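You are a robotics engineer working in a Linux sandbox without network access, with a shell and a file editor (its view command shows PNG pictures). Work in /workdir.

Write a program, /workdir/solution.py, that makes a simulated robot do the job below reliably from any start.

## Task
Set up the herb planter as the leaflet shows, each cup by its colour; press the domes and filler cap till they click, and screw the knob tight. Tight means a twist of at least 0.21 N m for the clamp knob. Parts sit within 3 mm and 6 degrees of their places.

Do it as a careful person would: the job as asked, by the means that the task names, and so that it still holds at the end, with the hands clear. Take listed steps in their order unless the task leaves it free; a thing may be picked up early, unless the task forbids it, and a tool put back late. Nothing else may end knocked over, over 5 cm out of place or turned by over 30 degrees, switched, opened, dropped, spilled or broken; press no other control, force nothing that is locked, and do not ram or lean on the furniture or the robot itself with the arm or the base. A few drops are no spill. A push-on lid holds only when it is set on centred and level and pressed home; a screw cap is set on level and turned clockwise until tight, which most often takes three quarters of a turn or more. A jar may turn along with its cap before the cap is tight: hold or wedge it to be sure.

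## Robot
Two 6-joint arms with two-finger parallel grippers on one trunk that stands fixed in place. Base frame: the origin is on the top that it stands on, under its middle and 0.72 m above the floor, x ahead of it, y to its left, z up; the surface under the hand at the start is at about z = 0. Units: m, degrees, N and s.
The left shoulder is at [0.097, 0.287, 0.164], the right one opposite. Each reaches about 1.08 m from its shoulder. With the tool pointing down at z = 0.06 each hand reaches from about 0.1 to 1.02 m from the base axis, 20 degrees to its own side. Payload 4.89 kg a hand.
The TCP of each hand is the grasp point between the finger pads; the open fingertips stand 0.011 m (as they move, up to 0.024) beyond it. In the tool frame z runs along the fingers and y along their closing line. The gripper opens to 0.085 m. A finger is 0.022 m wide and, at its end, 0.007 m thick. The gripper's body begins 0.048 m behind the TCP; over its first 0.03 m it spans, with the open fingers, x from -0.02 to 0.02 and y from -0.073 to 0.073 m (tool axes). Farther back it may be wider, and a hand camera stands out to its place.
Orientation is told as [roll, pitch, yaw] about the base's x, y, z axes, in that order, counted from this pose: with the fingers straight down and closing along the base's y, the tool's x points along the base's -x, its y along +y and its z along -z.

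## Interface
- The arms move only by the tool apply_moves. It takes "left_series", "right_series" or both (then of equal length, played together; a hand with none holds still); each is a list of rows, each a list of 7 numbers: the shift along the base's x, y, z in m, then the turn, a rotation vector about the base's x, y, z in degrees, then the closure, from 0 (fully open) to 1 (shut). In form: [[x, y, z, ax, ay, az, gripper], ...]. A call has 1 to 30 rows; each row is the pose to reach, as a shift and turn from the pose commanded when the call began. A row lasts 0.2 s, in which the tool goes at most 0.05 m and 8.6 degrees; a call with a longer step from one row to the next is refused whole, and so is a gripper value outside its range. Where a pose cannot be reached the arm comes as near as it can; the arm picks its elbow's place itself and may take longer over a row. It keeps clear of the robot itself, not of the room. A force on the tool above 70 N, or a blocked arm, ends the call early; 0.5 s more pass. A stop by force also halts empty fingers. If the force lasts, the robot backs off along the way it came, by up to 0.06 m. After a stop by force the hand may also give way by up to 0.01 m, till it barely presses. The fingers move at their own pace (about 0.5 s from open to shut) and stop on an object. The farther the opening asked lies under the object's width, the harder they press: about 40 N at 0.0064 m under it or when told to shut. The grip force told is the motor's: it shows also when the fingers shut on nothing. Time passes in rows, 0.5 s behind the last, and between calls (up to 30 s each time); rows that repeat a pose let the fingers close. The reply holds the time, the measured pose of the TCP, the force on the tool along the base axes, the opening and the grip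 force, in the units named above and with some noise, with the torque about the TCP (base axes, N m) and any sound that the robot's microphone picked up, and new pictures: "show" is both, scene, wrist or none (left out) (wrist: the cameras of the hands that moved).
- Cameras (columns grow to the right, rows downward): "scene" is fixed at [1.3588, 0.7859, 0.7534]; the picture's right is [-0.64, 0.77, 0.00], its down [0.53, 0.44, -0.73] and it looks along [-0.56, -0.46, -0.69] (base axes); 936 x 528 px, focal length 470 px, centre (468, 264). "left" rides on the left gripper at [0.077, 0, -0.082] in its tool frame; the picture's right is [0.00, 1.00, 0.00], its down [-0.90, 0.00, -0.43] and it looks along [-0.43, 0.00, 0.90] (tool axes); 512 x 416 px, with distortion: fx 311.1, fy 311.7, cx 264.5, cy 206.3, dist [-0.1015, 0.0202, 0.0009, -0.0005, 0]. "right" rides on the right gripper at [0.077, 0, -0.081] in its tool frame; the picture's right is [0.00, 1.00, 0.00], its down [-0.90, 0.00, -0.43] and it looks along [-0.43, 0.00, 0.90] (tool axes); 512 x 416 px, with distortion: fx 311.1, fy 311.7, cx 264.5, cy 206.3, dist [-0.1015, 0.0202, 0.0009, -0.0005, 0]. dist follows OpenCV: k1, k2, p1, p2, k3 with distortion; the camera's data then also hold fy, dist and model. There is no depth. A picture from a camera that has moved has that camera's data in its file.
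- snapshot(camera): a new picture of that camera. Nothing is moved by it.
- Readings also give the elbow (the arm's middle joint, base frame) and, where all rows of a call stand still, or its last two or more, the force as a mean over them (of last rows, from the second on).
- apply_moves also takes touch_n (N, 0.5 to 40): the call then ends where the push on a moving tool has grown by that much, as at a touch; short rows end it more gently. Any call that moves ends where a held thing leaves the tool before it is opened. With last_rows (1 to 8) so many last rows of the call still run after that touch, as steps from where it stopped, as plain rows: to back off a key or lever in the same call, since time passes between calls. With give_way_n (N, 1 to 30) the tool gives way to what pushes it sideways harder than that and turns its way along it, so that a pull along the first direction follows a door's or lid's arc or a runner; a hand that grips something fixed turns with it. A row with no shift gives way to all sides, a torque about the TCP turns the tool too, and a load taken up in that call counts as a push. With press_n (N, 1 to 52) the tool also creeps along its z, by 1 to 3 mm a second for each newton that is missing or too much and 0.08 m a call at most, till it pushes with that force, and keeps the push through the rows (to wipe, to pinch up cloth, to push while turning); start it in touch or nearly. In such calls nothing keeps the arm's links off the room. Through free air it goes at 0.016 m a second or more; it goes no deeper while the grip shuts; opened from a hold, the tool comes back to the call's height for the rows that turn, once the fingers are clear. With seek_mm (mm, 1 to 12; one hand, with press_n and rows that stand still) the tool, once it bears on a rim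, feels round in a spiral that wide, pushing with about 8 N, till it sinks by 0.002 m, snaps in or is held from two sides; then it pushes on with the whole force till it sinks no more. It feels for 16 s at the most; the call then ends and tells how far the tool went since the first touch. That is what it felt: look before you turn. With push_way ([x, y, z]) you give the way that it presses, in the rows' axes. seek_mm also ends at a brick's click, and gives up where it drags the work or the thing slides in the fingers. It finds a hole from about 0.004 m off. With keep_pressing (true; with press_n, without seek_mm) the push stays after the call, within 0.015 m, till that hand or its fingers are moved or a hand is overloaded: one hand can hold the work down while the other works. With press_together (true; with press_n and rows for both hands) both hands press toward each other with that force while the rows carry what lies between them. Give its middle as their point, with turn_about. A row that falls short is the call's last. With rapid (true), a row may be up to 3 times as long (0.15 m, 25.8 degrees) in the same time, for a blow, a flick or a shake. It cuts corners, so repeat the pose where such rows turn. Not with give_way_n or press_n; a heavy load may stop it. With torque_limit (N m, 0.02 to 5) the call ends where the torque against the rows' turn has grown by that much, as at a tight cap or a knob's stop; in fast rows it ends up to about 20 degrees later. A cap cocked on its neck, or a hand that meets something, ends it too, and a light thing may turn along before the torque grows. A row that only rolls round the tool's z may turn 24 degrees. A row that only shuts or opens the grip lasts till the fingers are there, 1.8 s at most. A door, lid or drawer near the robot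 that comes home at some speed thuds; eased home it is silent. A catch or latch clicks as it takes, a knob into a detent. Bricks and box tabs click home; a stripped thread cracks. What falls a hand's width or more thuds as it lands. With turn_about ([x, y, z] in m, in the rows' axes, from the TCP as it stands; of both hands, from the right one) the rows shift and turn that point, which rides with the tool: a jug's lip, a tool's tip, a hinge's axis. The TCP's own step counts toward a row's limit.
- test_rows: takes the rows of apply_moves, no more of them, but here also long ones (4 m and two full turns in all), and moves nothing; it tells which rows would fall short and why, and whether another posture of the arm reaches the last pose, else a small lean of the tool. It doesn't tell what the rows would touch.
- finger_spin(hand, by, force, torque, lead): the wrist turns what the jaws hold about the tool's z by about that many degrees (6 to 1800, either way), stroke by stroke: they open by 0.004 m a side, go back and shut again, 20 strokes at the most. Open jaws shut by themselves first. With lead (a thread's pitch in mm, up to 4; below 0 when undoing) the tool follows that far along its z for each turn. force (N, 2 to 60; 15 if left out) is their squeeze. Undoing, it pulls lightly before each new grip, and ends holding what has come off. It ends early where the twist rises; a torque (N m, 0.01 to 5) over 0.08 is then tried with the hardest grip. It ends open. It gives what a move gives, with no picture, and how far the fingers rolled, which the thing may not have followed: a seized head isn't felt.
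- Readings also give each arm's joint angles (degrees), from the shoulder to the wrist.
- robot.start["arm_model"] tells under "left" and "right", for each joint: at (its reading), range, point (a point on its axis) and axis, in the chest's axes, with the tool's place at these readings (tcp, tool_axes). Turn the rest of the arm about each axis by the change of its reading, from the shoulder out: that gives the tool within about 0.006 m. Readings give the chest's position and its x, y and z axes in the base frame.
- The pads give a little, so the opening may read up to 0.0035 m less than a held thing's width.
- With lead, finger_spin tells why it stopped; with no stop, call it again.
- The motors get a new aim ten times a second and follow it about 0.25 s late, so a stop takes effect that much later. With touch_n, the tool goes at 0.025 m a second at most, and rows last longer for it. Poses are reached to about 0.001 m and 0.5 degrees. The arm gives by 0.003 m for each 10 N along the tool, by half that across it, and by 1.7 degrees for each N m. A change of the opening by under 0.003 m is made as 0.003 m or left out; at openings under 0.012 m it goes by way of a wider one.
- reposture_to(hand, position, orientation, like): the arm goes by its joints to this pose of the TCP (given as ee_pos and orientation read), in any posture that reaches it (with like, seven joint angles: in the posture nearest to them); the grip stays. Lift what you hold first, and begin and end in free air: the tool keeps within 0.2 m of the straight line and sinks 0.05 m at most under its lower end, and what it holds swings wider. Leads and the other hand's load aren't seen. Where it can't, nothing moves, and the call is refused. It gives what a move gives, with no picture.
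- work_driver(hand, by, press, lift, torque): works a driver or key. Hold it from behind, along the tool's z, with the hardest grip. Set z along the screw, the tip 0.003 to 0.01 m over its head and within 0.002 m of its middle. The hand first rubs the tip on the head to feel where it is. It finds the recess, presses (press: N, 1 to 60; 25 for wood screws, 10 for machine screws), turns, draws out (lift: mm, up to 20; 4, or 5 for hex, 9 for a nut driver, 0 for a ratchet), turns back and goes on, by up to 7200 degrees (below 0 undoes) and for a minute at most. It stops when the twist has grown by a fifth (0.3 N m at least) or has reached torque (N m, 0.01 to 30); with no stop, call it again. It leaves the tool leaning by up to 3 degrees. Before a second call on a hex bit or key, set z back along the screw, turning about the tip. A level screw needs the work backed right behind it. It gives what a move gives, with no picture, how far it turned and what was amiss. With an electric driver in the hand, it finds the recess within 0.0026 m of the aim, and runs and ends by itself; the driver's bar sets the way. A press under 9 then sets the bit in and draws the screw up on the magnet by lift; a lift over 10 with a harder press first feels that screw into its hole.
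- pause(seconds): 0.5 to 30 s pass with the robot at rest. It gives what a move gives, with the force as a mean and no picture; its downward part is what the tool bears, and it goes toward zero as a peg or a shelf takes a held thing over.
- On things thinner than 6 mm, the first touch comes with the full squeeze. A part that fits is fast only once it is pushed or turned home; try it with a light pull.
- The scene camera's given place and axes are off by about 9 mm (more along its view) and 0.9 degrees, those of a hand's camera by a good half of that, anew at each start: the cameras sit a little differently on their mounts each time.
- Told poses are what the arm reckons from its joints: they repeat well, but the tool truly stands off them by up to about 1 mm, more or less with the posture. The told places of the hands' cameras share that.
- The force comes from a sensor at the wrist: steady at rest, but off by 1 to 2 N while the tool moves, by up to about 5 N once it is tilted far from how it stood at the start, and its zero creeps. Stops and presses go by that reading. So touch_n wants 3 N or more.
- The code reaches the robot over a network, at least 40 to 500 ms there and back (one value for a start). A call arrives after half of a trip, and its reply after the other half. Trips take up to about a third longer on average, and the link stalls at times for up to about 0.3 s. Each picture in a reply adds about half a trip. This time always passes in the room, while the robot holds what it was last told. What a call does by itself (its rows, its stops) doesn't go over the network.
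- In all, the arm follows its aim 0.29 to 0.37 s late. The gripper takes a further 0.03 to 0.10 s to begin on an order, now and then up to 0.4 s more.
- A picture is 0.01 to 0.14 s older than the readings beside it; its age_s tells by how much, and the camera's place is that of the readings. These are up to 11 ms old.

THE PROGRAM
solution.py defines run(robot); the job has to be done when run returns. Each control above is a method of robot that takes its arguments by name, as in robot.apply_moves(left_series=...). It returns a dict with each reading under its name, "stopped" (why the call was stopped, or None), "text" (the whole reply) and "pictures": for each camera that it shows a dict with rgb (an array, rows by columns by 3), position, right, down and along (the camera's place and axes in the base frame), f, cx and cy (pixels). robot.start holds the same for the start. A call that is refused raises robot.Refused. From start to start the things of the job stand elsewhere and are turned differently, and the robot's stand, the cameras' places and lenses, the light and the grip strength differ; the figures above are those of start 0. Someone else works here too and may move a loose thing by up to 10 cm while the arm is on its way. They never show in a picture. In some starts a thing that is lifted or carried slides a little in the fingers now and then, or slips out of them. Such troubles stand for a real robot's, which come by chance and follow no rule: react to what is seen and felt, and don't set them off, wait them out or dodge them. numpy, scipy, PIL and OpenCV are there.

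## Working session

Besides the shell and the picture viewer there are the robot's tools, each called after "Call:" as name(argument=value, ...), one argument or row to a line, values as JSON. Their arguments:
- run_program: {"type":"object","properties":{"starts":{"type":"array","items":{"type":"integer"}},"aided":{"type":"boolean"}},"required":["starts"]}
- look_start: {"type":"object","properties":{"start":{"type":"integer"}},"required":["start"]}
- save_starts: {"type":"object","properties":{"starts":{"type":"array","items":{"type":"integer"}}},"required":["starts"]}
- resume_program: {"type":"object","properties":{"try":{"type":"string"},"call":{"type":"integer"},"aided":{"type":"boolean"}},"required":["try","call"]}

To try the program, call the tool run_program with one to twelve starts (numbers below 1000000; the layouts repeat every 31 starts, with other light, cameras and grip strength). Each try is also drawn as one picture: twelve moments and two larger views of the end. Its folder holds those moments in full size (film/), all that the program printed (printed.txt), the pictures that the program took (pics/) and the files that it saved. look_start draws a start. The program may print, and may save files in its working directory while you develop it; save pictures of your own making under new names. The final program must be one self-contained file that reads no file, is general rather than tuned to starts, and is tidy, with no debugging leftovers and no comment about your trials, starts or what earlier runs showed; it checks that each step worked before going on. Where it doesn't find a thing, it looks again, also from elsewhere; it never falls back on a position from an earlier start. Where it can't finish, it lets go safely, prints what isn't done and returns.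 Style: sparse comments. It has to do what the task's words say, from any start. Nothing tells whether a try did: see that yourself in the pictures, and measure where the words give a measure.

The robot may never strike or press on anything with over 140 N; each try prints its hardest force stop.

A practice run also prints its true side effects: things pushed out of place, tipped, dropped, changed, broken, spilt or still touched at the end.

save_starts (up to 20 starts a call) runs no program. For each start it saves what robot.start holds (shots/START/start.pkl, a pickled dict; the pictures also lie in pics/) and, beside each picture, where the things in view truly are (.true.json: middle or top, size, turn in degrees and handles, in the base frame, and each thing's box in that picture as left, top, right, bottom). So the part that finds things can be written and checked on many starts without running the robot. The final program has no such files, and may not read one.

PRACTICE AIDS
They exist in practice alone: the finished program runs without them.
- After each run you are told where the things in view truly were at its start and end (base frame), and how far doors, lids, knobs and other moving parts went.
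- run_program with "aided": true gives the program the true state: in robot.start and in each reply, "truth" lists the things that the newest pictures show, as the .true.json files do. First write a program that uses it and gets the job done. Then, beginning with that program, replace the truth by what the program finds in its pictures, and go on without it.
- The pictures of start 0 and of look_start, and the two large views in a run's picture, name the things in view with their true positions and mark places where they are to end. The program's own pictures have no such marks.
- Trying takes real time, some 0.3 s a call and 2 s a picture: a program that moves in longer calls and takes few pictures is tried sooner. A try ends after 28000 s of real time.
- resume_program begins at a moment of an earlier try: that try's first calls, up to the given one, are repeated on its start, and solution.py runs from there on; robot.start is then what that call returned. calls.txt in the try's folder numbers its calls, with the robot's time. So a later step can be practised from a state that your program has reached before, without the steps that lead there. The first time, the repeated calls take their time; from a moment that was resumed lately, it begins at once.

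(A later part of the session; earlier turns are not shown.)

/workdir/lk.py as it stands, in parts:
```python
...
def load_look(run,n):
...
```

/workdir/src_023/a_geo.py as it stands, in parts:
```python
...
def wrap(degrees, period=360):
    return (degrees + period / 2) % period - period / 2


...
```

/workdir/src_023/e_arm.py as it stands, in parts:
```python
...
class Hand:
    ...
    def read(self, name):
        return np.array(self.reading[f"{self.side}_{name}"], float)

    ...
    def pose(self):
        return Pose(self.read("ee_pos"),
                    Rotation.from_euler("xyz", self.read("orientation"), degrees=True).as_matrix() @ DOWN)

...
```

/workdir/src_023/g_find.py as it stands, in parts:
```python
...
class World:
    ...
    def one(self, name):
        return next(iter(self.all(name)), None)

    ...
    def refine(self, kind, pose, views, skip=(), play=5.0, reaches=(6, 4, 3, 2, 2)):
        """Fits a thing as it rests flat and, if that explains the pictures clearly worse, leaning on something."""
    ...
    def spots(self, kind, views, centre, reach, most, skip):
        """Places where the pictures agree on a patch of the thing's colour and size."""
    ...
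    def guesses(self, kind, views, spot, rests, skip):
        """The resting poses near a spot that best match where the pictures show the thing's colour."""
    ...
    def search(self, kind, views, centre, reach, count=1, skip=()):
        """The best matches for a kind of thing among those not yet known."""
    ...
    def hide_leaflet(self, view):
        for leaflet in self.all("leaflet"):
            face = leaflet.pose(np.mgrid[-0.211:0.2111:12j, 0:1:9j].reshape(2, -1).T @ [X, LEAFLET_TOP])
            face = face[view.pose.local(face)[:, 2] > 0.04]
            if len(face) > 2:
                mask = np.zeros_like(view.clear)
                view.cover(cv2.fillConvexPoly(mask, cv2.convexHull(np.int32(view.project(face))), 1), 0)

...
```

View /workdir/v/m.png

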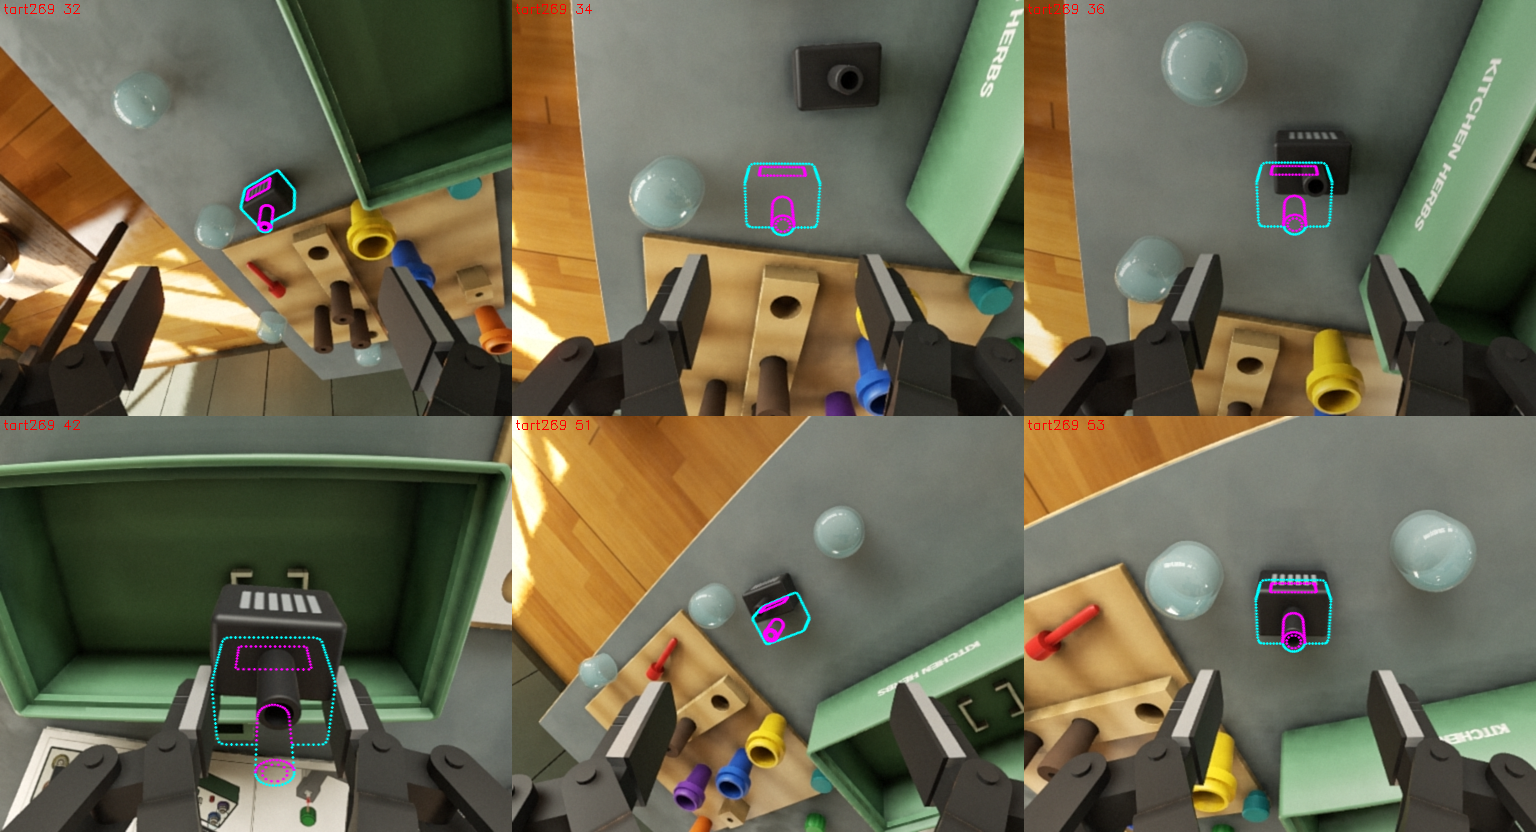

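```bash
cd /workdir && cat src/g_find.py
```

```text
# ---------------------------------------------------------------- finding things

class Thing:
    def __init__(self, kind, pose, score=0.0):
        self.kind, self.shape, self.name, self.pose, self.score = kind, kind.shape, kind.name, pose, score
        self.home, self.perched, self.failures, self.missed = False, False, 0, []

    @property
    def middle(self):
        return self.pose(self.shape.middle)


def overlaps(a, b):
    """Whether two things of one kind are too near each other to be two."""
    return a.name == b.name and spread(a.middle, b.middle) < max(0.8 * np.ptp(a.shape.corners, axis=0).min(), 0.018)


def evidence(views, tint, points):
    """The mean, over the pictures that show them, of a colour at these points."""
    total, count = np.zeros((2,) + points.shape[:-1])
    for view in views:
        uv = view.project(points)
        seen = sample(view.clear, uv)
        total += sample(view.tint(tint), uv) * seen
        count += seen
    return total / 255 / (count + 0.3)


def grid(centre, half, cell):
    steps = np.arange(-round(half / cell), round(half / cell) + 1) * cell
    return np.stack(np.meshgrid(centre[0] + steps, centre[1] + steps, indexing="ij"), -1)


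def with_height(xy, z):
    return np.concatenate([xy, np.broadcast_to(z, xy.shape[:-1])[..., None]], -1)


def contrast(views, kind, pose, blockers):
    """How much more of its colour lies just inside a thing's outline than outside."""
    gains = []
    for view in views:
        eye, shape = view.pose.p, kind.shape
        index, outline = shape.visible(pose.local(eye))
        index = index[outline]
        points = pose(shape.points[index])
        uv = view.project(points)
        along = view.project(points + shape.tangents[index] @ pose.R.T * MM) - uv
        out = along[:, ::-1] * [1, -1] / (np.linalg.norm(along, axis=1, keepdims=True) + 1e-9)
        bulge = view.project(points + (shape.first + shape.second)[index] @ pose.R.T * MM) - uv
        width = max(2.5, 0.0024 * view.focal[0] / np.linalg.norm(eye - pose(shape.middle)))
        out *= np.where(np.sum(out * bulge, 1) < 0, -width, width)[:, None]
        keep = view.shows(points, blockers) & (sample(view.clear, uv + out) > 0)
        gains += list(view.excess(kind.edge_tint, uv - out, uv + out)[keep])
    return np.sum(gains) / (len(gains) + 5)


def stripe(views, pose, blockers):
    """How clearly a face of the post shows as an even, grey bar, unlike what lies on either side of it."""
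    gains = []
    for view in views:
        faces = [[]]
        for normal in circle(10, 0, n=4) @ pose.R.T:
            line = pose(np.outer(np.arange(0.006, 0.17, 0.008), Z)) + normal
            line, side = line[view.shows(line, blockers)], 1.5 * np.cross(normal, pose.axis)
            if len(line) and angle_between(normal, view.pose.p - line[0]) < 80:
                bar, *sides = (np.log((sample(view.smooth, view.project(line + way)) + 4) / view.grey)
                               for way in (0, side, -side))
                uneven = np.abs(bar - np.median(bar, 0)).max(1)
                unlike = np.abs(bar - sides).max(2).min(0) - uneven / 2
                faces.append(list(np.clip(8 * unlike, 0, 1) * (np.ptp(bar, axis=1) < 0.45)))
        gains += max(faces, key=lambda face: (sum(face), len(face)))
    return (sum(gains) + 1) / (len(gains) + 4)


def deck_way_round(views, pose):
    """Of the deck's two ways round, the one whose filler hole lies where the pictures show no white."""
    poses = [pose, pose @ Pose(R=about_z(180))]
    whites = [np.concatenate([sample(v.tint("white"), v.project(hole))[v.shows(hole)] for v in views])
              for hole in (p(circle(5, DECK_THICK, *FILLER_HOLE, n=8)) for p in poses)]
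    return poses[int(min(map(len, whites)) > 0 and whites[1].mean() < whites[0].mean() - 50)]


def in_fingers(view, kind, tool, pose, pivot):
    """Fits a held thing, which may have slid down or swung about a pivot between the pads."""
    shape, across = kind.shape, tool.R[:, 1]
    down = unit(across * across[2] - Z)

    def fitted(start, slack=(4, 1, 4, 1, 9, 0.5), reaches=(20, 14, 9, 6, 4, 3, 2)):
        return Thing(kind, *fit([view], shape, start, slack, reaches, kind.edge_tint, axes=tool.R, pivot=pivot))

    best = fitted(pose, (0.8, 0.5, 0.8, 0.4, 1, 0.5), (6, 4, 3, 2, 2))
    if shape.clear:  # What shows through it would mislead a wider fit.
        note("hold", kind.name, f"{tool.local(best.pose.p) / MM - tool.local(pose.p) / MM} {best.score:.2f}")  # dev
        return best
    free = max(fitted(pose), fitted(pose, (3, 1, 3, 4, 4, 2), (8, 6, 4, 3, 2, 2)), key=lambda thing: thing.score)
    note("hold", kind.name, *[f"{tool.local(t.pose.p) / MM - tool.local(pose.p) / MM} {turn_of(t.pose.R @ pose.R.T) @ across:.1f} {t.score:.2f}" for t in (best, free)])  # dev
    shift = np.linalg.norm(view.project(free.pose(shape.outline)) - view.project(best.pose(shape.outline)), axis=1)
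    rise = free.pose(pose.local(pivot))[2] - pivot[2]
    if free.score > best.score + (0.07 if shift.max() > 2.5 else 0.2) + 30 * max(rise - MM, 0):
        best = free
    if best.score < 0.52:
        step = 7 if kind.name == "post" else 20
        swung = [pose.turned(swing * across, pivot) for swing in step * np.arange(-(105 // step), 105 // step + 1)]
        fits = [fitted(start.shifted(slide * down)) for start in swung for slide in np.arange(-0.009, 0.046, 0.009)
                if start(shape.centre)[2] < pose(shape.centre)[2] + shape.size / 5 + 0.005
                and shape.distance(start.local(pivot - slide * down)) < 0.009]
        other = max(fits, key=lambda thing: thing.score)
        note("hold search", kind.name, len(fits), tool.local(other.pose.p) / MM - tool.local(pose.p) / MM, f"{turn_of(other.pose.R @ pose.R.T) @ across:.1f} {other.score:.2f}")  # dev
        best = other if other.score > max(best.score + 0.15, free.score + 0.05, 0.47) else best
    return best


class World:
    """What is known of the things on the table."""

    def __init__(self, base):
        self.things, self.mirages, self.base, self.edges = [], [], base, None
        self.centre, self.reach = base[:2] + [0.5, -0.04], 0.72

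    def map_table(self, views):
        xy = grid(self.centre, self.reach + 0.15, 0.01)
        labels, _ = ndimage.label(ndimage.binary_opening(evidence(views, "table", with_height(xy, 0)) > 0.6,
                                                         np.ones((3, 3))))
        self.edges = ConvexHull(xy[(np.bincount(labels.ravel()) > 20)[labels] & (labels > 0)]).equations

    def inset(self, xy):
        """How far points lie inside the table's edge."""
        return -(xy[..., :2] @ self.edges[:, :2].T + self.edges[:, 2]).max(-1)

    def all(self, name):
        return [thing for thing in self.things if thing.name == name]

    def one(self, name):
        return next(iter(self.all(name)), None)

    def loose(self):
        return [thing for thing in self.things if thing.kind.grips and not thing.home]

    @contextlib.contextmanager
    def without(self, thing):
        things, self.things = self.things, [other for other in self.things if other is not thing]
        yield
        self.things = things

    def ground(self, xy, under=1.0, skip=()):
        """The height of the surface that a loose thing would lie on."""
        z = np.zeros(np.shape(xy)[:-1])
        for thing in self.things:
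            top = thing.pose.p[2] + {"tray": 0.008, "stand": 0.008, "deck": 0.005, "tank": 0.004}.get(thing.name, 9)
            if top < under and thing not in skip:
                low, high = np.vstack(thing.shape.solids[0]).min(0), np.vstack(thing.shape.solids[0]).max(0)
                local = thing.pose.local(with_height(np.asarray(xy), top))
                z = np.where(((local > low) & (local < high))[..., :2].all(-1), np.maximum(z, top), z)
        return z

    def resting(self, kind, pose, skip):
        """The poses that a thing may settle in about a given one, also across the edge of a board."""
        middle = pose(kind.shape.middle)
        R = kind.nearest_rest(pose)[1]
        if kind.level:
            return [kind.lying(R, *middle[:2], kind.floor)]
        flat = kind.lying(R, *middle[:2], 0)
        points, middle, under = flat(kind.shape.points), flat(kind.shape.centre), middle[2] + 0.01
        points = points[points[:, 2] < 0.012]
        rises = self.ground(points[:, :2], under, skip) - points[:, 2]
        if np.ptp(rises + points[:, 2]) < MM:
            return [flat.shifted(rises.max() * Z)]
        poses = []
        for offset in (0 * X, X, Y, -X, -Y):
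            plane = linprog([*(0.002 + kind.shape.size / 25) * offset[:2], 1], -with_height(points[:, :2] - middle[:2], 1), -rises,
                            bounds=[(-0.45, 0.45)] * 2 + [(-1, 1)]).x
            leaning = Pose(middle, align(Z, [-plane[0], -plane[1], 1])) @ Pose(-middle) @ flat
            corners = leaning(kind.shape.points)
            if all(apart(kind, leaning, other)[1] > 3 for other in poses):
                poses.append(leaning.shifted((self.ground(corners[:, :2], under, skip) - corners[:, 2]).max() * Z))
        return poses

    def unlikeliness(self, kind, pose, skip):
        """A penalty for a pose that floats, is sunk into the ground or leans on nothing."""
        points = pose(kind.shape.points[::3])
        heights = points[:, 2] - self.ground(points[:, :2], pose(kind.shape.middle)[2] + 0.01, skip)
        gaps = np.min([t.kind.body.distance(t.pose.local(points)) for t in self.things if t not in skip]
                      + [points[:, 2] + 1], 0)
        loose = min(heights.min(), max(gaps.min(), 0)) if heights.min() > 0 else -np.percentile(heights, 3)
        leaning = all(angle_between(pose.axis, rest.axis) > 7 for rest in self.resting(kind, pose, skip))
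        return 0.03 * np.clip(loose / MM - 1.5, 0, 8) + 0.15 * (leaning and gaps[heights > 0.005].min(initial=1) > 0.003)

    def blockers(self, point, radius, views, skip=()):
        """Things that may hide some of a ball from these pictures."""
        found = []
        for thing in self.things:
            if thing in skip or thing.name == "stand" and thing.shape.distance(thing.pose.local(point)) < 0:
                continue
            lines = np.vstack([np.linspace(point, view.pose.p, 40) for view in views])
            if thing.kind.body.distance(thing.pose.local(lines)).min() < radius:
                found.append((thing.kind.body, thing.pose))
        return found

    def best_views(self, views, kind, pose, skip=(), most=5):
        """The nearest pictures that show a thing well."""
        points = pose(kind.shape.probes(2 * MM, 30)[0])
        ranked = []
        for view in views:
            if view.shows(points).mean() > 0.25:
                seen = view.shows(points, self.blockers(pose(kind.shape.middle), kind.shape.radius, [view], skip))
                if seen.mean() > 0.25:
                    ranked.append((seen.mean() / np.linalg.norm(view.pose.p - points.mean(0)), len(ranked), view))
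        return [view for *_, view in sorted(ranked, reverse=True)[:most]]

    def refine(self, kind, pose, views, skip=(), play=5.0, reaches=(6, 4, 3, 2, 2)):
        """Fits a thing as it rests flat and, if that explains the pictures clearly worse, leaning on something."""
        views = self.best_views(views, kind, pose, skip)
        if not views:
            return Thing(kind, pose)
        middle = pose(kind.shape.middle)
        blockers = self.blockers(middle, kind.shape.radius, views, skip)

        def fitted(start, slack, handicap):
            result, score = fit(views, kind.shape, start, slack, reaches, kind.edge_tint, blockers)
            if kind.edge_tint:
                score = np.sqrt(score * max(contrast(views, kind, result, blockers), 0.02))
            if kind is KINDS["deck"]:
                result = deck_way_round(views, result)
            handicap += 0.2 * sum(t.kind is kind and spread(t.middle, middle) < 0.015 for t in self.mirages)
            return Thing(kind, result, score - handicap - kind.doubt * (kind.nearest_rest(result)[0] > 0))

        rests = self.resting(kind, pose, skip)
        spin = 0 if kind.period == 0 and abs(kind.nearest_rest(pose)[1][2, 2]) > 0.99 else 2 * play
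        sway = [2 * (angle_between(rest.axis, kind.nearest_rest(rest)[1][:, 2]) > 1) for rest in rests]
        best = max((fitted(rest, [play, play, 0.4, s, s, spin], 0) for rest, s in zip(rests, sway)), key=lambda t: t.score)
        if kind.level:
            best.pose.p[2] = rests[0].p[2]
        if kind.level or best.score > 0.85:
            return best
        leaning = all(np.linalg.norm(r.p - pose.p) > 0.002 or angle_between(r.axis, pose.axis) > 3 for r in rests)
        free = fitted(pose if leaning else best.pose, [play, play, play, 9, 9, spin], 0.05)
        free.score -= self.unlikeliness(kind, free.pose, skip)
        return max(best, free, key=lambda thing: thing.score)

    def spots(self, kind, views, centre, reach, most, skip):
        """Places where the pictures agree on a patch of the thing's colour and size."""
        shape = kind.shape
        cell = np.clip(shape.size / 16, 4 * MM, 16 * MM)
        xy = grid(centre, reach, cell)
        low = kind.lying(kind.rests[0], 0, 0, 0)(shape.middle)[2]
        points = with_height(xy, kind.floor + low if kind.level else self.ground(xy, skip=skip) + min(low, 0.02))
        patch = evidence(views, kind.tint, points)
        blur = max(np.ptp(shape.corners, axis=0)[:2].min() / 4 / cell, 0.8)
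        patch = ndimage.gaussian_filter(patch, blur) - 0.8 * ndimage.gaussian_filter(patch, 3 * blur)
        peaks = (patch == ndimage.maximum_filter(patch, int(2.5 * blur) * 2 + 1)) & (patch > 0.03)
        patch *= np.interp(self.inset(xy), [-0.16, -0.15, -0.02], [0, 0.5, 1])
        peaks &= (patch > 0) & (spread(xy, self.base[:2]) > 0.2) & (spread(xy, 0) > 0.1) & (xy[..., 0] > 0)
        for leaflet in set(self.all("leaflet")) - set(skip):
            peaks &= LEAFLET.distance(leaflet.pose.local(with_height(xy, 0.001))) > 0
        return points[peaks][np.argsort(-patch[peaks])][:most]

    def guesses(self, kind, views, spot, rests, skip):
        """The resting poses near a spot that best match where the pictures show the thing's colour."""
        shape = kind.shape
        cell = np.clip(shape.size / 22, 2.5 * MM, 12 * MM)
        half = 8 * cell + shape.radius + 3 * cell
        ground = kind.floor if kind.level else float(self.ground(spot[:2], skip=skip))
        levels = ground + np.arange(0, np.ptp(shape.corners[:, 2]) + (0 if kind.level else 0.03), cell) + cell / 2
        xy = grid(spot, half, cell)
        near = [v for v in views if v.shows(spot + shape.corners[::7] - shape.middle).any()]
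        volume = evidence(near, kind.tint, np.stack([with_height(xy, z) for z in levels], 2))
        corner = np.r_[xy[0, 0], levels[0]]
        shifts = with_height(grid((0, 0), 8, 1), 0).reshape(-1, 3).astype(int)
        found = []
        for k, rest in enumerate(rests):
            period = kind.period if abs(rest[2, 2]) > 0.99 else 360
            for yaw in np.arange(0, max(period, 1), 7.5 if shape.size > 0.1 else 15):
                pose = kind.lying(about_z(yaw) @ rest, *spot[:2], ground)
                means = []
                for probes in shape.probes(cell):
                    index = np.round((pose(probes) - corner) / cell).astype(int)
                    index[:, 2] = np.clip(index[:, 2], 0, len(levels) - 1)
                    means.append(volume[tuple(np.moveaxis(index + shifts[:, None], -1, 0))].mean(1))
                score = means[0] - 0.8 * means[1]
                found.append((score.max(), k, pose.shifted(shifts[score.argmax()] * cell)))
        distinct = []
        for score, k, pose in sorted(found, key=lambda f: -f[0]):
            rivals = [other for _, rest, other in distinct if rest == k]
            if len(rivals) < (2 if len(rests) > 1 else 3) and all(apart(kind, pose, o)[1] > 40 for o in rivals):
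                distinct.append((score, k, pose))
        return [(score, pose) for score, _, pose in distinct if not self.taken(kind, pose, skip)]

    def taken(self, kind, pose, skip=()):
        """Whether a known thing already fills this place."""
        points, others = pose(kind.shape.probes(3 * MM, 40)[0]), [t for t in self.things if t not in skip]
        return any(overlaps(Thing(kind, pose), thing) for thing in others) or any(
            np.mean(thing.kind.body.distance(thing.pose.local(points)) < 0.001) > 0.45
            for thing in others if kind.level or thing.kind.tint != "wood")

    def second_thoughts(self, thing, views, skip):
        """Where a fit is middling, tries the poses that look much alike."""
        kind, middle, poses = thing.kind, thing.shape.middle, []
        if kind.shape.size < 0.03 and 0.3 < thing.score < 0.8:
            poses = [Pose(thing.middle, about_z(yaw) @ rest) @ Pose(-middle)
                     for rest in kind.rests for yaw in range(0, 360, 30 if rest[2, 0] ** 2 > 0.5 else 360)]
        elif kind.name == "pump" and 0.25 < thing.score < 0.7:
            body, level = 0.017 * Z, thing.pose.R[:, np.abs(thing.pose.R[2, :2]).argmin()]
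            poses = [Pose(thing.pose(body), about_z(heading(level) + yaw) @ rest) @ Pose(-body)
                     for rest in kind.rests for yaw in range(0, 360, 90)]
        elif kind.name == "post" and thing.score < 0.7 and thing.pose.tilt > 60:
            poses = [thing.pose @ Pose(middle + shift * Z, turn(flip * X)) @ Pose(-middle)
                     for shift in np.arange(-0.06, 0.061, 0.008) for flip in (0, 180)]
        elif kind.name == "leaflet" and thing.score < 0.55:
            starts = [thing.pose @ Pose(shift * Y, about_z(yaw)) for shift in (0, 0.04, -0.04) for yaw in (0, 10, -10)]
            poses = [fit(views, LEAFLET, start, [20, 20, 0.4, 0, 0, 8], (40, 28, 20, 14, 9), "white")[0]
                     for start in starts]
        return max([thing] + [self.refine(kind, pose, views, skip) for pose in poses], key=lambda t: t.score)

    def examine(self, kind, views, spot, guesses, skip):
        """The best fit among first guesses; where that is poor, among leaning and shifted ones too."""
        large = kind.shape.size > 0.1

        def best(poses, *others):
            reaches = (14, 9, 6, 4, 3, 2) if large else (6, 4, 3, 2)
            fits = [self.refine(kind, pose, views, skip, 10 if large else 5, reaches) for pose in poses]
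            return max(fits + list(others), key=lambda t: t.score)

        thing = best([pose for score, pose in guesses if score > 0.55 * guesses[0][0]])
        thing = self.second_thoughts(thing, views, skip)
        if thing.score < 0.6 and guesses[0][0] > 0.15:
            if large:
                poses = [thing.pose @ Pose(kind.shape.size / 8 * d) for d in (0 * X, X, -X, Y, -Y)]
                poses.append(thing.pose @ Pose(2 * kind.shape.solids[0][0].mean(0) * [1, 1, 0], about_z(180)))
            else:
                leans = [turn([0, tilt, 0]) for tilt in (18, 45, 135)]
                poses = [thing.pose] + [pose for _, pose in self.guesses(kind, views, spot, leans, skip)[:3]]
            thing = best(poses, thing)
        return thing

    def bars(self, views, centre, reach):
        """Poses of a lying shaft where the pictures, laid flat, show a bright bar."""
        xy, cells = grid(centre, reach, 0.004), with_height(grid((0, 0), 22, 1), 0)
        ground, yaws, ridges = self.ground(xy), range(0, 180, 4), []
        tops = with_height(xy, ground + 0.02)
        bright = evidence(views, "metal", tops) + 4 * evidence(views, "light", tops)
        for along, across, _ in (np.moveaxis(cells @ about_z(yaw), -1, 0) for yaw in yaws):
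            lines = [(np.abs(along) < 20) & (np.abs(across - offset) < 1.1) for offset in (0, 4, -4)]
            middle, *sides = (cv2.filter2D(bright, -1, line / line.sum()) for line in lines)
            ridges.append(middle - np.maximum(*sides))
        ridge, yaw = np.max(ridges, 0), np.take(yaws, np.argmax(ridges, 0))
        peaks = (ridge == ndimage.maximum_filter(ridge, 15)) & (self.inset(xy) > -0.02)
        found = sorted(zip(-ridge[peaks], yaw[peaks], *xy[peaks].T, ground[peaks]))
        return [SHAFT.lying(about_z(yaw) @ SHAFT.rests[1], *place) for _, yaw, *place in found[:10]]

    def search_post(self, views, centre, reach, skip):
        """The best match for the post, which has no colour of its own: first its shaft is found, then its ends."""
        def shaft(thing):
            return stripe(views, thing.pose, self.blockers(thing.middle, POST.radius, views, skip))

        poses = self.bars(views, centre, reach) + [pose for spot in self.spots(SHAFT, views, centre, reach, 6, skip)
                                                   for _, pose in self.guesses(SHAFT, views, spot, [np.eye(3)], skip)]
        fits = sorted((self.refine(SHAFT, pose, views, skip, 10, (14, 9, 6, 4, 3)) for pose in poses), key=shaft)
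        posts = [self.second_thoughts(self.refine(KINDS["post"], t.pose, views, skip), views, skip) for t in fits[-3:]]
        for post in posts:
            post.score *= min(0.3 + shaft(post), 1)
        return [post for post in sorted(posts, key=lambda t: -t.score)[:1] if post.score > 0.45]

    def search(self, kind, views, centre, reach, count=1, skip=()):
        """The best matches for a kind of thing among those not yet known."""
        if kind.name == "post":
            return self.post_in_holder(views, skip) or self.search_post(views, centre, reach, skip)
        options = [(spot, self.guesses(kind, views, spot, kind.rests, skip))
                   for spot in self.spots(kind, views, centre, reach, count + 5, skip)]
        options = sorted([o for o in options if o[1]], key=lambda o: -o[1][0][0])
        found = []
        for spot, guesses in options:
            sure = sum(thing.score > 0.55 for thing in found) >= count
            if guesses[0][0] < (0.7 * options[count - 1][1][0][0] if sure else 0.08):
                break
            if any(t.score > 0.55 and spread(t.middle, guesses[0][1](kind.shape.middle)) < 0.015 for t in found):
                continue
            thing = self.examine(kind, views, spot, guesses, skip)
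            twins = [t for t in found if overlaps(t, thing)]
            if not self.taken(kind, thing.pose, skip) and all(t.score < thing.score for t in twins):
                found = [t for t in found if t not in twins] + [thing]
        return sorted([t for t in found if t.score > 0.25], key=lambda thing: -thing.score)[:count]

    def well_seen(self, thing, views):
        return max(view.shows(thing.pose(thing.shape.outline)).mean() for view in views) > 0.6

    def planter(self):
        return [thing for thing in self.things if thing.home or thing.name == "tank"]

    def anchor(self):
        """The part by which the planter is followed."""
        return next((thing for thing in self.things if thing.kind is SEATED_DECK), self.one("tank"))

    def put(self, thing, pose):
        """Gives a thing a new pose; the tank and the parts in it move as one."""
        motion = pose @ thing.pose.inv
        motion.R = turn(turn_of(motion.R))
        for other in self.planter() if thing in self.planter() else [thing]:
            other.pose = motion @ other.pose

    def track(self, thing, views):
        """Finds a thing again, where it was or, in the newest picture, nearby."""
        found = self.refine(thing.kind, thing.pose, views, [thing], reaches=(9, 6, 4, 3, 2, 2))
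        found = self.second_thoughts(found, views, [thing])
        if found.score < 0.5:
            skip = self.planter() if thing in self.planter() else [thing]
            others = self.search(thing.kind, views if thing.kind.level else views[-1:], thing.middle, 0.15, 1, skip)
            note("track", thing.name, f"{found.score:.2f}", [((t.middle - thing.middle) / MM, round(t.pose.tilt), round(float(t.score), 2)) for t in others])  # dev
            needed = max(found.score + 0.2, 0.5) if thing.kind.level else max(found.score + 0.1, 0.38)
            found = next((t for t in others if t.score > needed), found)
        if found.score < 0.25 or any(overlaps(found, other) for other in self.things if other is not thing):
            return False
        if thing.kind is SEATED_DECK and abs(wrap(found.pose.yaw - thing.pose.yaw)) > 90:
            found.pose = found.pose @ Pose(R=about_z(180))
        self.put(thing, found.pose)
        thing.score = found.score
        return True

    def refit(self, thing, views, slack, reaches=(6, 4, 3, 2, 2), **options):
        """Fits a part of the planter about its known pose; returns the pose and how well the pictures confirm it."""
        blockers = self.blockers(thing.middle, thing.shape.radius, views, [thing])
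        return fit(views, thing.shape, thing.pose, slack, reaches, thing.kind.edge_tint, blockers, **options)

    def planter_astray(self, view):
        """Whether a picture that ought to show some of the tank doesn't show it at its place."""
        tank = self.one("tank")
        points = tank.pose(TANK.points[TANK.visible(tank.pose.local(view.pose.p))[0]])
        seen = view.shows(points, self.blockers(tank.middle, TANK.radius, [view], [tank]))
        return seen.sum() > 30 and self.refit(tank, [view], [1.5, 1.5, 0.6, 0, 0, 1])[1] < 0.28

    def fix_planter(self, views):
        """Refits the planter, which may have been nudged; tells whether it is there."""
        for part in dict.fromkeys([self.anchor(), self.one("tank")]):
            fits = []
            for play, reaches in ((1.5, (3,)), (1.5, (9, 6, 4, 3)), (6, (20, 14, 9, 6, 4, 3))):
                if play < 6 or max(score for _, score in fits) < 0.55:
                    fits.append(self.refit(part, views, [play, play, 0.6, 0, 0, play / 1.5], (*reaches, 2, 2)))
            pose, score = max(fits, key=lambda f: f[1])
            note("anchor", part.name, (pose.p - part.pose.p) / MM, f"{wrap(pose.yaw - part.pose.yaw):.2f} {score:.2f}")  # dev
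            if score > 0.42:
                self.put(part, Pose([*pose.p[:2], part.pose.p[2]], pose.R))
                return True
        return False

    def fix_host(self, seat, views):
        """Refits the planter, and then the part of it that has this seat; tells whether it is there."""
        host, found = self.one(seat.host), self.fix_planter(views)
        if host is self.anchor():
            return found
        mouth = (host.pose @ seat.place)(seat.depth * Z)
        if host.name == "post":
            pose, own = max((self.refit(host, views, [0.4, 0.4, 0.2, 1, 1, 2], (reach, 6, 4, 3, 2, 2), focus=mouth,
                                        pivot=host.pose(0.02 * Z)) for reach in (6, 11, 18)), key=lambda f: f[1])
        else:
            pose, own = self.refit(host, views, [0.8, 0.8, 0.1, 0, 0, 0], (7, 5, 3, 2, 2),
                                   focus=mouth if host.name == "tank" else None)
        note("host", host.name, ((pose @ seat.place)(seat.depth * Z) - mouth) / MM, f"{wrap(pose.yaw - host.pose.yaw):.2f} {own:.2f}")  # dev
        if own > 0.35:
            host.pose = pose
        return found or own > 0.5

    def post_in_holder(self, views, skip):
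        """The post, if the pictures show its edges over the stand's holder; that also tells the stand's way round."""
        options = []
        for stand in self.all("stand"):
            for quarter in range(4):
                start = stand.pose @ Pose(R=about_z(90 * quarter))
                board = self.examine(stand.kind, views, start.p, [(1, start)], [stand, *skip]).pose
                start = board @ at(*POST_HOLDER)
                pose, edges = fit(self.best_views(views, KINDS["post"], start, [stand, *skip]), POST, start,
                                  [2, 2, 0.4, 1.5, 1.5, 3], (6, 4, 3, 2), blockers=[(STAND, board)], pivot=start.p)
                options.append((edges, quarter, pose, board))
                if edges > 0.5:
                    break
            edges, _, pose, board = max(options)
            if edges > (0.3 if len(views) > 3 else 0.5):
                stand.pose = board
                return [Thing(KINDS["post"], pose, edges)]
        return []

    def complete(self, views, names):
        """Looks through the pictures for the things of these kinds that aren't known yet."""
        for kind in (KINDS[name] for name in names):
            missing = kind.count - len(self.all(kind.name))
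            if missing:
                self.things += self.search(kind, views, self.centre, self.reach, missing)
            if kind.name == "leaflet":
                for view in views:
                    self.hide_leaflet(view)

    def hide_leaflet(self, view):
        for leaflet in self.all("leaflet"):
            face = leaflet.pose(np.mgrid[-0.211:0.2111:12j, 0:1:9j].reshape(2, -1).T @ [X, LEAFLET_TOP])
            face = face[view.pose.local(face)[:, 2] > 0.04]
            if len(face) > 2:
                mask = np.zeros_like(view.clear)
                view.cover(cv2.fillConvexPoly(mask, cv2.convexHull(np.int32(view.project(face))), 1), 0)

    def height_error(self, views):
        """How much too high the pictures put the large things that stand on the table."""
        errors = [fit(self.best_views(views, t.kind, t.pose, [t]), t.shape, t.pose, [4, 4, 6, 0, 0, 2],
                      (6, 4, 3, 2, 2), t.kind.tint)[0].p[2] for t in self.all("tank") + self.all("tray")]
        return np.mean(errors or [0])


def apart(kind, a, b):
    """Distance and angle between two poses of a thing, as far as its symmetry lets one tell."""
    middle = kind.shape.middle
    if kind.period == 0:
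        return np.linalg.norm(a(middle) - b(middle)), angle_between(a.axis, b.axis)
    angles = [np.linalg.norm(turn_of(a.R.T @ b.R @ about_z(spin))) for spin in range(0, 360, kind.period)]
    return np.linalg.norm(a(middle) - b(middle)), min(angles)
```

```bash
cd /workdir && cat src/d_fit.py; cat > v/a2.py <<'E'
__name__='x'
exec(open('lk.py').read())
import time
v,W,T,h=load_look('023_start269',36); W.hide_leaflet(v)
t=W.one('pump'); k=t.kind
for spot in W.spots(k,[v],t.middle,.15,6,[t])[:2]:
    print('spot',(spot-t.middle)*1e3)
    for s,p in W.guesses(k,[v],spot,k.rests,[t]):
        out=[]
        for re in ((6,4,3,2),(9,6,4,3,2),(14,9,6,4,3,2),(20,14,9,6,4,3,2)):
            f=W.refine(k,p,[v],[t],5,re); out.append(((f.middle-t.middle)[:2]*1e3,round(float(f.score),2)))
        print(round(s,2),(p(k.shape.middle)-t.middle)*1e3,round(p.tilt),round(wrap(p.yaw-t.pose.yaw)),*out)
E
python v/a2.py
```

```text
# ---------------------------------------------------------------- fitting shapes to pictures

def match_edges(view, shape, pose, reach, tint=None, blockers=(), focus=None):
    """Looks across each seen edge of the shape for the picture's edge, up to `reach` pixels off."""
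    eye = view.pose.p
    index, outline = shape.visible(pose.local(eye))
    points = pose(shape.points[index])
    uv = view.project(points)
    keep = view.shows(points, blockers)
    if focus is not None:
        keep &= np.linalg.norm(points - focus, axis=1) < 0.03
    index, outline, points, uv = index[keep], outline[keep], points[keep], uv[keep]
    if not len(index):
        return None
    along = view.project(points + shape.tangents[index] @ pose.R.T * MM) - uv
    normal = along[:, ::-1] * [1, -1] / (np.linalg.norm(along, axis=1, keepdims=True) + 1e-9)
    outward = view.project(points + (shape.first + shape.second)[index] @ pose.R.T * MM) - uv
    normal *= np.where(np.sum(normal * outward, 1) < 0, -1, 1)[:, None]
    steps = np.arange(-reach - 2.5, reach + 2.6, 0.5)
    line = uv[:, None] + steps[None, :, None] * normal[:, None]
    side = normal[:, None, ::-1] * [0.8, -0.8]
    colour = sum(sample(view.smooth, line + k * side) for k in (-1, 0, 1)) / 3
    level = ndimage.uniform_filter1d(colour.mean(2), 15, axis=1)[:, 4:-4]
    strength = np.linalg.norm(colour[:, 6:-2] - colour[:, 2:-6], axis=2) / (level + 40)
    left, mid, right = strength[:, :-2], strength[:, 1:-1], strength[:, 2:]
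    worth = mid / (mid + 0.25) * ((mid >= left) & (mid > right) & (mid > 0.05))
    worth *= sample(view.clear, line[:, 5:-5])
    if tint is not None:
        drop = np.maximum(view.excess(tint, line[:, :-10], line[:, 10:]), 0)
        worth *= np.where(outline[:, None], 0.3 + 1.2 * drop, 0.7)
    offsets = steps[5:-5]
    best = np.argmax(worth * np.exp(-(offsets / reach) ** 2), 1)
    pick = np.arange(len(best)), best
    fine = 0.25 * (left - right)[pick] / np.minimum((left - 2 * mid + right)[pick], -1e-6)
    target = uv + normal * (offsets[best] + np.clip(fine, -0.25, 0.25))[:, None]
    return index, target, normal, worth[pick]


def edge_misses(view, shape, pose, match):
    index, target, normal, _ = match
    return np.sum((view.project(pose(shape.points[index])) - target) * normal, 1)


def solve(misses, weights, slack, pull, scale):
    """Robust Gauss-Newton step; `slack` is each unknown's prior spread about `pull`."""
    base = misses(np.zeros(len(slack)))
    jacobian = np.stack([(misses(d) - base) / 1e-5 for d in np.eye(len(slack)) * 1e-5], 1)
    prior, x = np.diag(1 / slack ** 2), np.zeros(len(slack))
    for _ in range(5):
        w = weights / (1 + ((base + jacobian @ x) / scale) ** 2) ** 2 / scale ** 2 * 0.1
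        x = np.linalg.solve(jacobian.T @ (jacobian * w[:, None]) + prior, prior @ pull - jacobian.T @ (w * base))
    return x


def fit(views, shape, start, slack, reaches=(9, 6, 4, 3, 2, 2), tint=None, blockers=(), axes=np.eye(3), pivot=None,
        focus=None):
    """Refines a pose; slack gives the play in mm and degrees along and about `axes`; only edges near `focus` count.

    Returns the pose and the share of the shape's edges that the pictures confirm."""
    pivot = start(shape.middle) if pivot is None else pivot
    frame = Pose(pivot, axes)
    slack = np.r_[np.array(slack[:3]) * MM, np.radians(slack[3:])] + 1e-7
    inner, x, matches = frame.inv @ start, np.zeros(6), []

    def placed(step):
        return frame.nudged(step) @ inner

    for reach in reaches:
        matches = [(v, match_edges(v, shape, placed(x), reach, tint, blockers, focus)) for v in views]
        matches = [(v, m) for v, m in matches if m]
        if not matches:
            return start, 0.0

        def misses(d):
            pose = placed(x + d)
            return np.concatenate([edge_misses(v, shape, pose, m) for v, m in matches])

        x = x + solve(misses, np.concatenate([m[3] for _, m in matches]), slack, -x, 0.45 * reach)
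    found = np.concatenate([m[3] for _, m in matches])
    good = np.exp(-misses(np.zeros(6)) ** 2 / 1.5) * np.minimum(1, found / 0.2)
    return placed(x), good.sum() / (len(good) + 10)
spot [-12.     -12.      -9.0093]
0.35 [-19.9091  -1.4545 -13.1093] 90 -57 (array([-20.0305,  -2.5424]), 0.18) (array([-19.872 ,  -2.1434]), 0.17) (array([-19.5696,  -2.1109]), 0.17) (array([-19.5595,  -2.1028]), 0.17)
0.34 [-19.9091 -14.6364 -13.1093] 90 -117 (array([-21.1351, -14.201 ]), 0.19) (array([-21.4812, -14.3271]), 0.19) (array([-21.8566, -14.6029]), 0.2) (array([-22.3726, -13.7106]), 0.23)
0.33 [-14.6364 -19.9091  -7.1093] 90 -117 (array([-15.15 , -18.251]), 0.23) (array([-16.356 , -16.3614]), 0.22) (array([-16.9384, -18.0528]), 0.25) (array([-16.9937, -18.1389]), 0.24)
0.32 [-30.4545  -4.0909  -0.0093] 0 -117 (array([-30.0257,  -5.0212]), 0.25) (array([-30.0812,  -5.1191]), 0.26) (array([-30.4861,  -5.919 ]), 0.26) (array([-30.762 ,  -6.9756]), 0.28)
0.32 [-14.6364 -12.      -0.0093] 0 -72 (array([-14.8673, -12.7942]), 0.3) (array([-17.4946, -11.5379]), 0.27) (array([-20.1581, -12.2555]), 0.35) (array([-20.1614, -12.2573]), 0.35)
0.32 [-27.8182 -12.      -7.1093] 90 3 (array([-27.8201, -12.0026]), 0.31) (array([-27.8364, -12.0165]), 0.31) (array([-28.8622, -11.4198]), 0.35) (array([-28.8534, -11.3974]), 0.35)
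spot [-60.      16.      -9.0093]
0.36 [-49.4545  34.4545 -13.1093] 90 3 (array([-48.2242,  33.0378]), 0.16) (array([-48.1223,  33.1   ]), 0.17) (array([-48.0873,  32.9492]), 0.17) (array([-48.0647,  32.7486]), 0.17)
0.34 [-46.8182   2.8182 -13.1093] 90 -132 (array([-43.8855,   2.579 ]), 0.18) (array([-43.8844,   2.6416]), 0.23) (array([-43.8848,   2.6177]), 0.23) (array([-43.8887,   2.6141]), 0.23)
0.31 [-65.2727   8.0909  -7.1093] 90 48 (array([-65.0068,   8.6283]), 0.15) (array([-65.0361,   8.602 ]), 0.14) (array([-65.1595,   8.5512]), 0.15) (array([-65.1189,   8.6006]), 0.15)
0.31 [-57.3636  18.6364  -0.0093] 0 -57 (array([-58.1047,  17.2069]), 0.19) (array([-58.1326,  17.238 ]), 0.19) (array([-58.1202,  17.2166]), 0.19) (array([-58.1313,  17.2537]), 0.19)
0.31 [-52.0909  31.8182  -7.1093] 90 -102 (array([-50.517 ,  31.0295]), 0.12) (array([-50.5252,  31.0003]), 0.13) (array([-50.491 ,  30.9217]), 0.13) (array([-50.501 ,  30.8681]), 0.12)
0.3 [-65.2727   8.0909  -0.0093] 0 18 (array([-65.6534,   6.8708]), 0.16) (array([-65.639 ,   6.8714]), 0.16) (array([-65.6385,   6.8915]), 0.16) (array([-65.6226,   6.8739]), 0.16)
```

```bash
cd /workdir && cat > v/a3.py <<'E'
import glob,re,collections,numpy as np
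S=collections.defaultdict(list)
for f in glob.glob('runs/0(19|2[0-9])_start*/log.txt')+glob.glob('runs/02*_start*/log.txt')+glob.glob('runs/019_start*/log.txt'):
    last=None
    for l in open(f):
        m=re.search(r'sight (\w+) .*score ([\d.]+)',l)
        if m: last=(m[1],float(m[2]))
        elif ' grip ' in l and last and 'leaflet' not in l: S[last[0]].append((last[1],f[5:17],l.split()[0])); last=None
for k,v in S.items(): v.sort(); print(k,len(v),v[:3],np.percentile([a[0] for a in v],[10,50]))
E
python v/a3.py
```

```text
pump 51 [(0.33, '023_start269', '39'), (0.46, '023_start244', '37'), (0.59, '023_start253', '69')] [0.64 0.73]
deck 41 [(0.88, '019_start203', '75'), (0.88, '019_start204', '73'), (0.88, '023_start245', '59')] [0.88 0.9 ]
blue 38 [(0.77, '021_start222', '111'), (0.8, '023_start253', '113'), (0.81, '021_start211', '77')] [0.82 0.87]
orange 49 [(0.59, '019_start203', '146'), (0.62, '019_start204', '128'), (0.66, '019_start203', '132')] [0.69 0.83]
yellow 48 [(0.61, '023_start251', '132'), (0.61, '023_start251', '144'), (0.69, '019_start200', '133')] [0.717 0.835]
purple 38 [(0.78, '021_start222', '180'), (0.79, '019_start203', '213'), (0.8, '019_start200', '170')] [0.8  0.84]
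pellet 144 [(0.58, '019_start208', '161'), (0.6, '023_start253', '209'), (0.62, '019_start206', '208')] [0.753 0.83 ]
dome 226 [(0.55, '019_start200', '679'), (0.57, '019_start207', '728'), (0.58, '019_start207', '486')] [0.65 0.72]
stick 51 [(0.79, '023_start253', '420'), (0.8, '019_start203', '453'), (0.81, '019_start203', '438')] [0.83 0.87]
cap 83 [(0.66, '021_start213', '626'), (0.68, '021_start213', '616'), (0.75, '021_start213', '407')] [0.81 0.84]
knob 51 [(0.69, '019_start208', '476'), (0.7, '019_start206', '503'), (0.7, '023_start253', '549')] [0.75 0.79]
post 31 [(0.7, '023_start248', '508'), (0.71, '021_start211', '437'), (0.71, '021_start231', '513')] [0.73 0.79]
lamp 30 [(0.55, '019_start205', '800'), (0.55, '023_start253', '529'), (0.57, '023_start267', '527')] [0.669 0.79 ]
```

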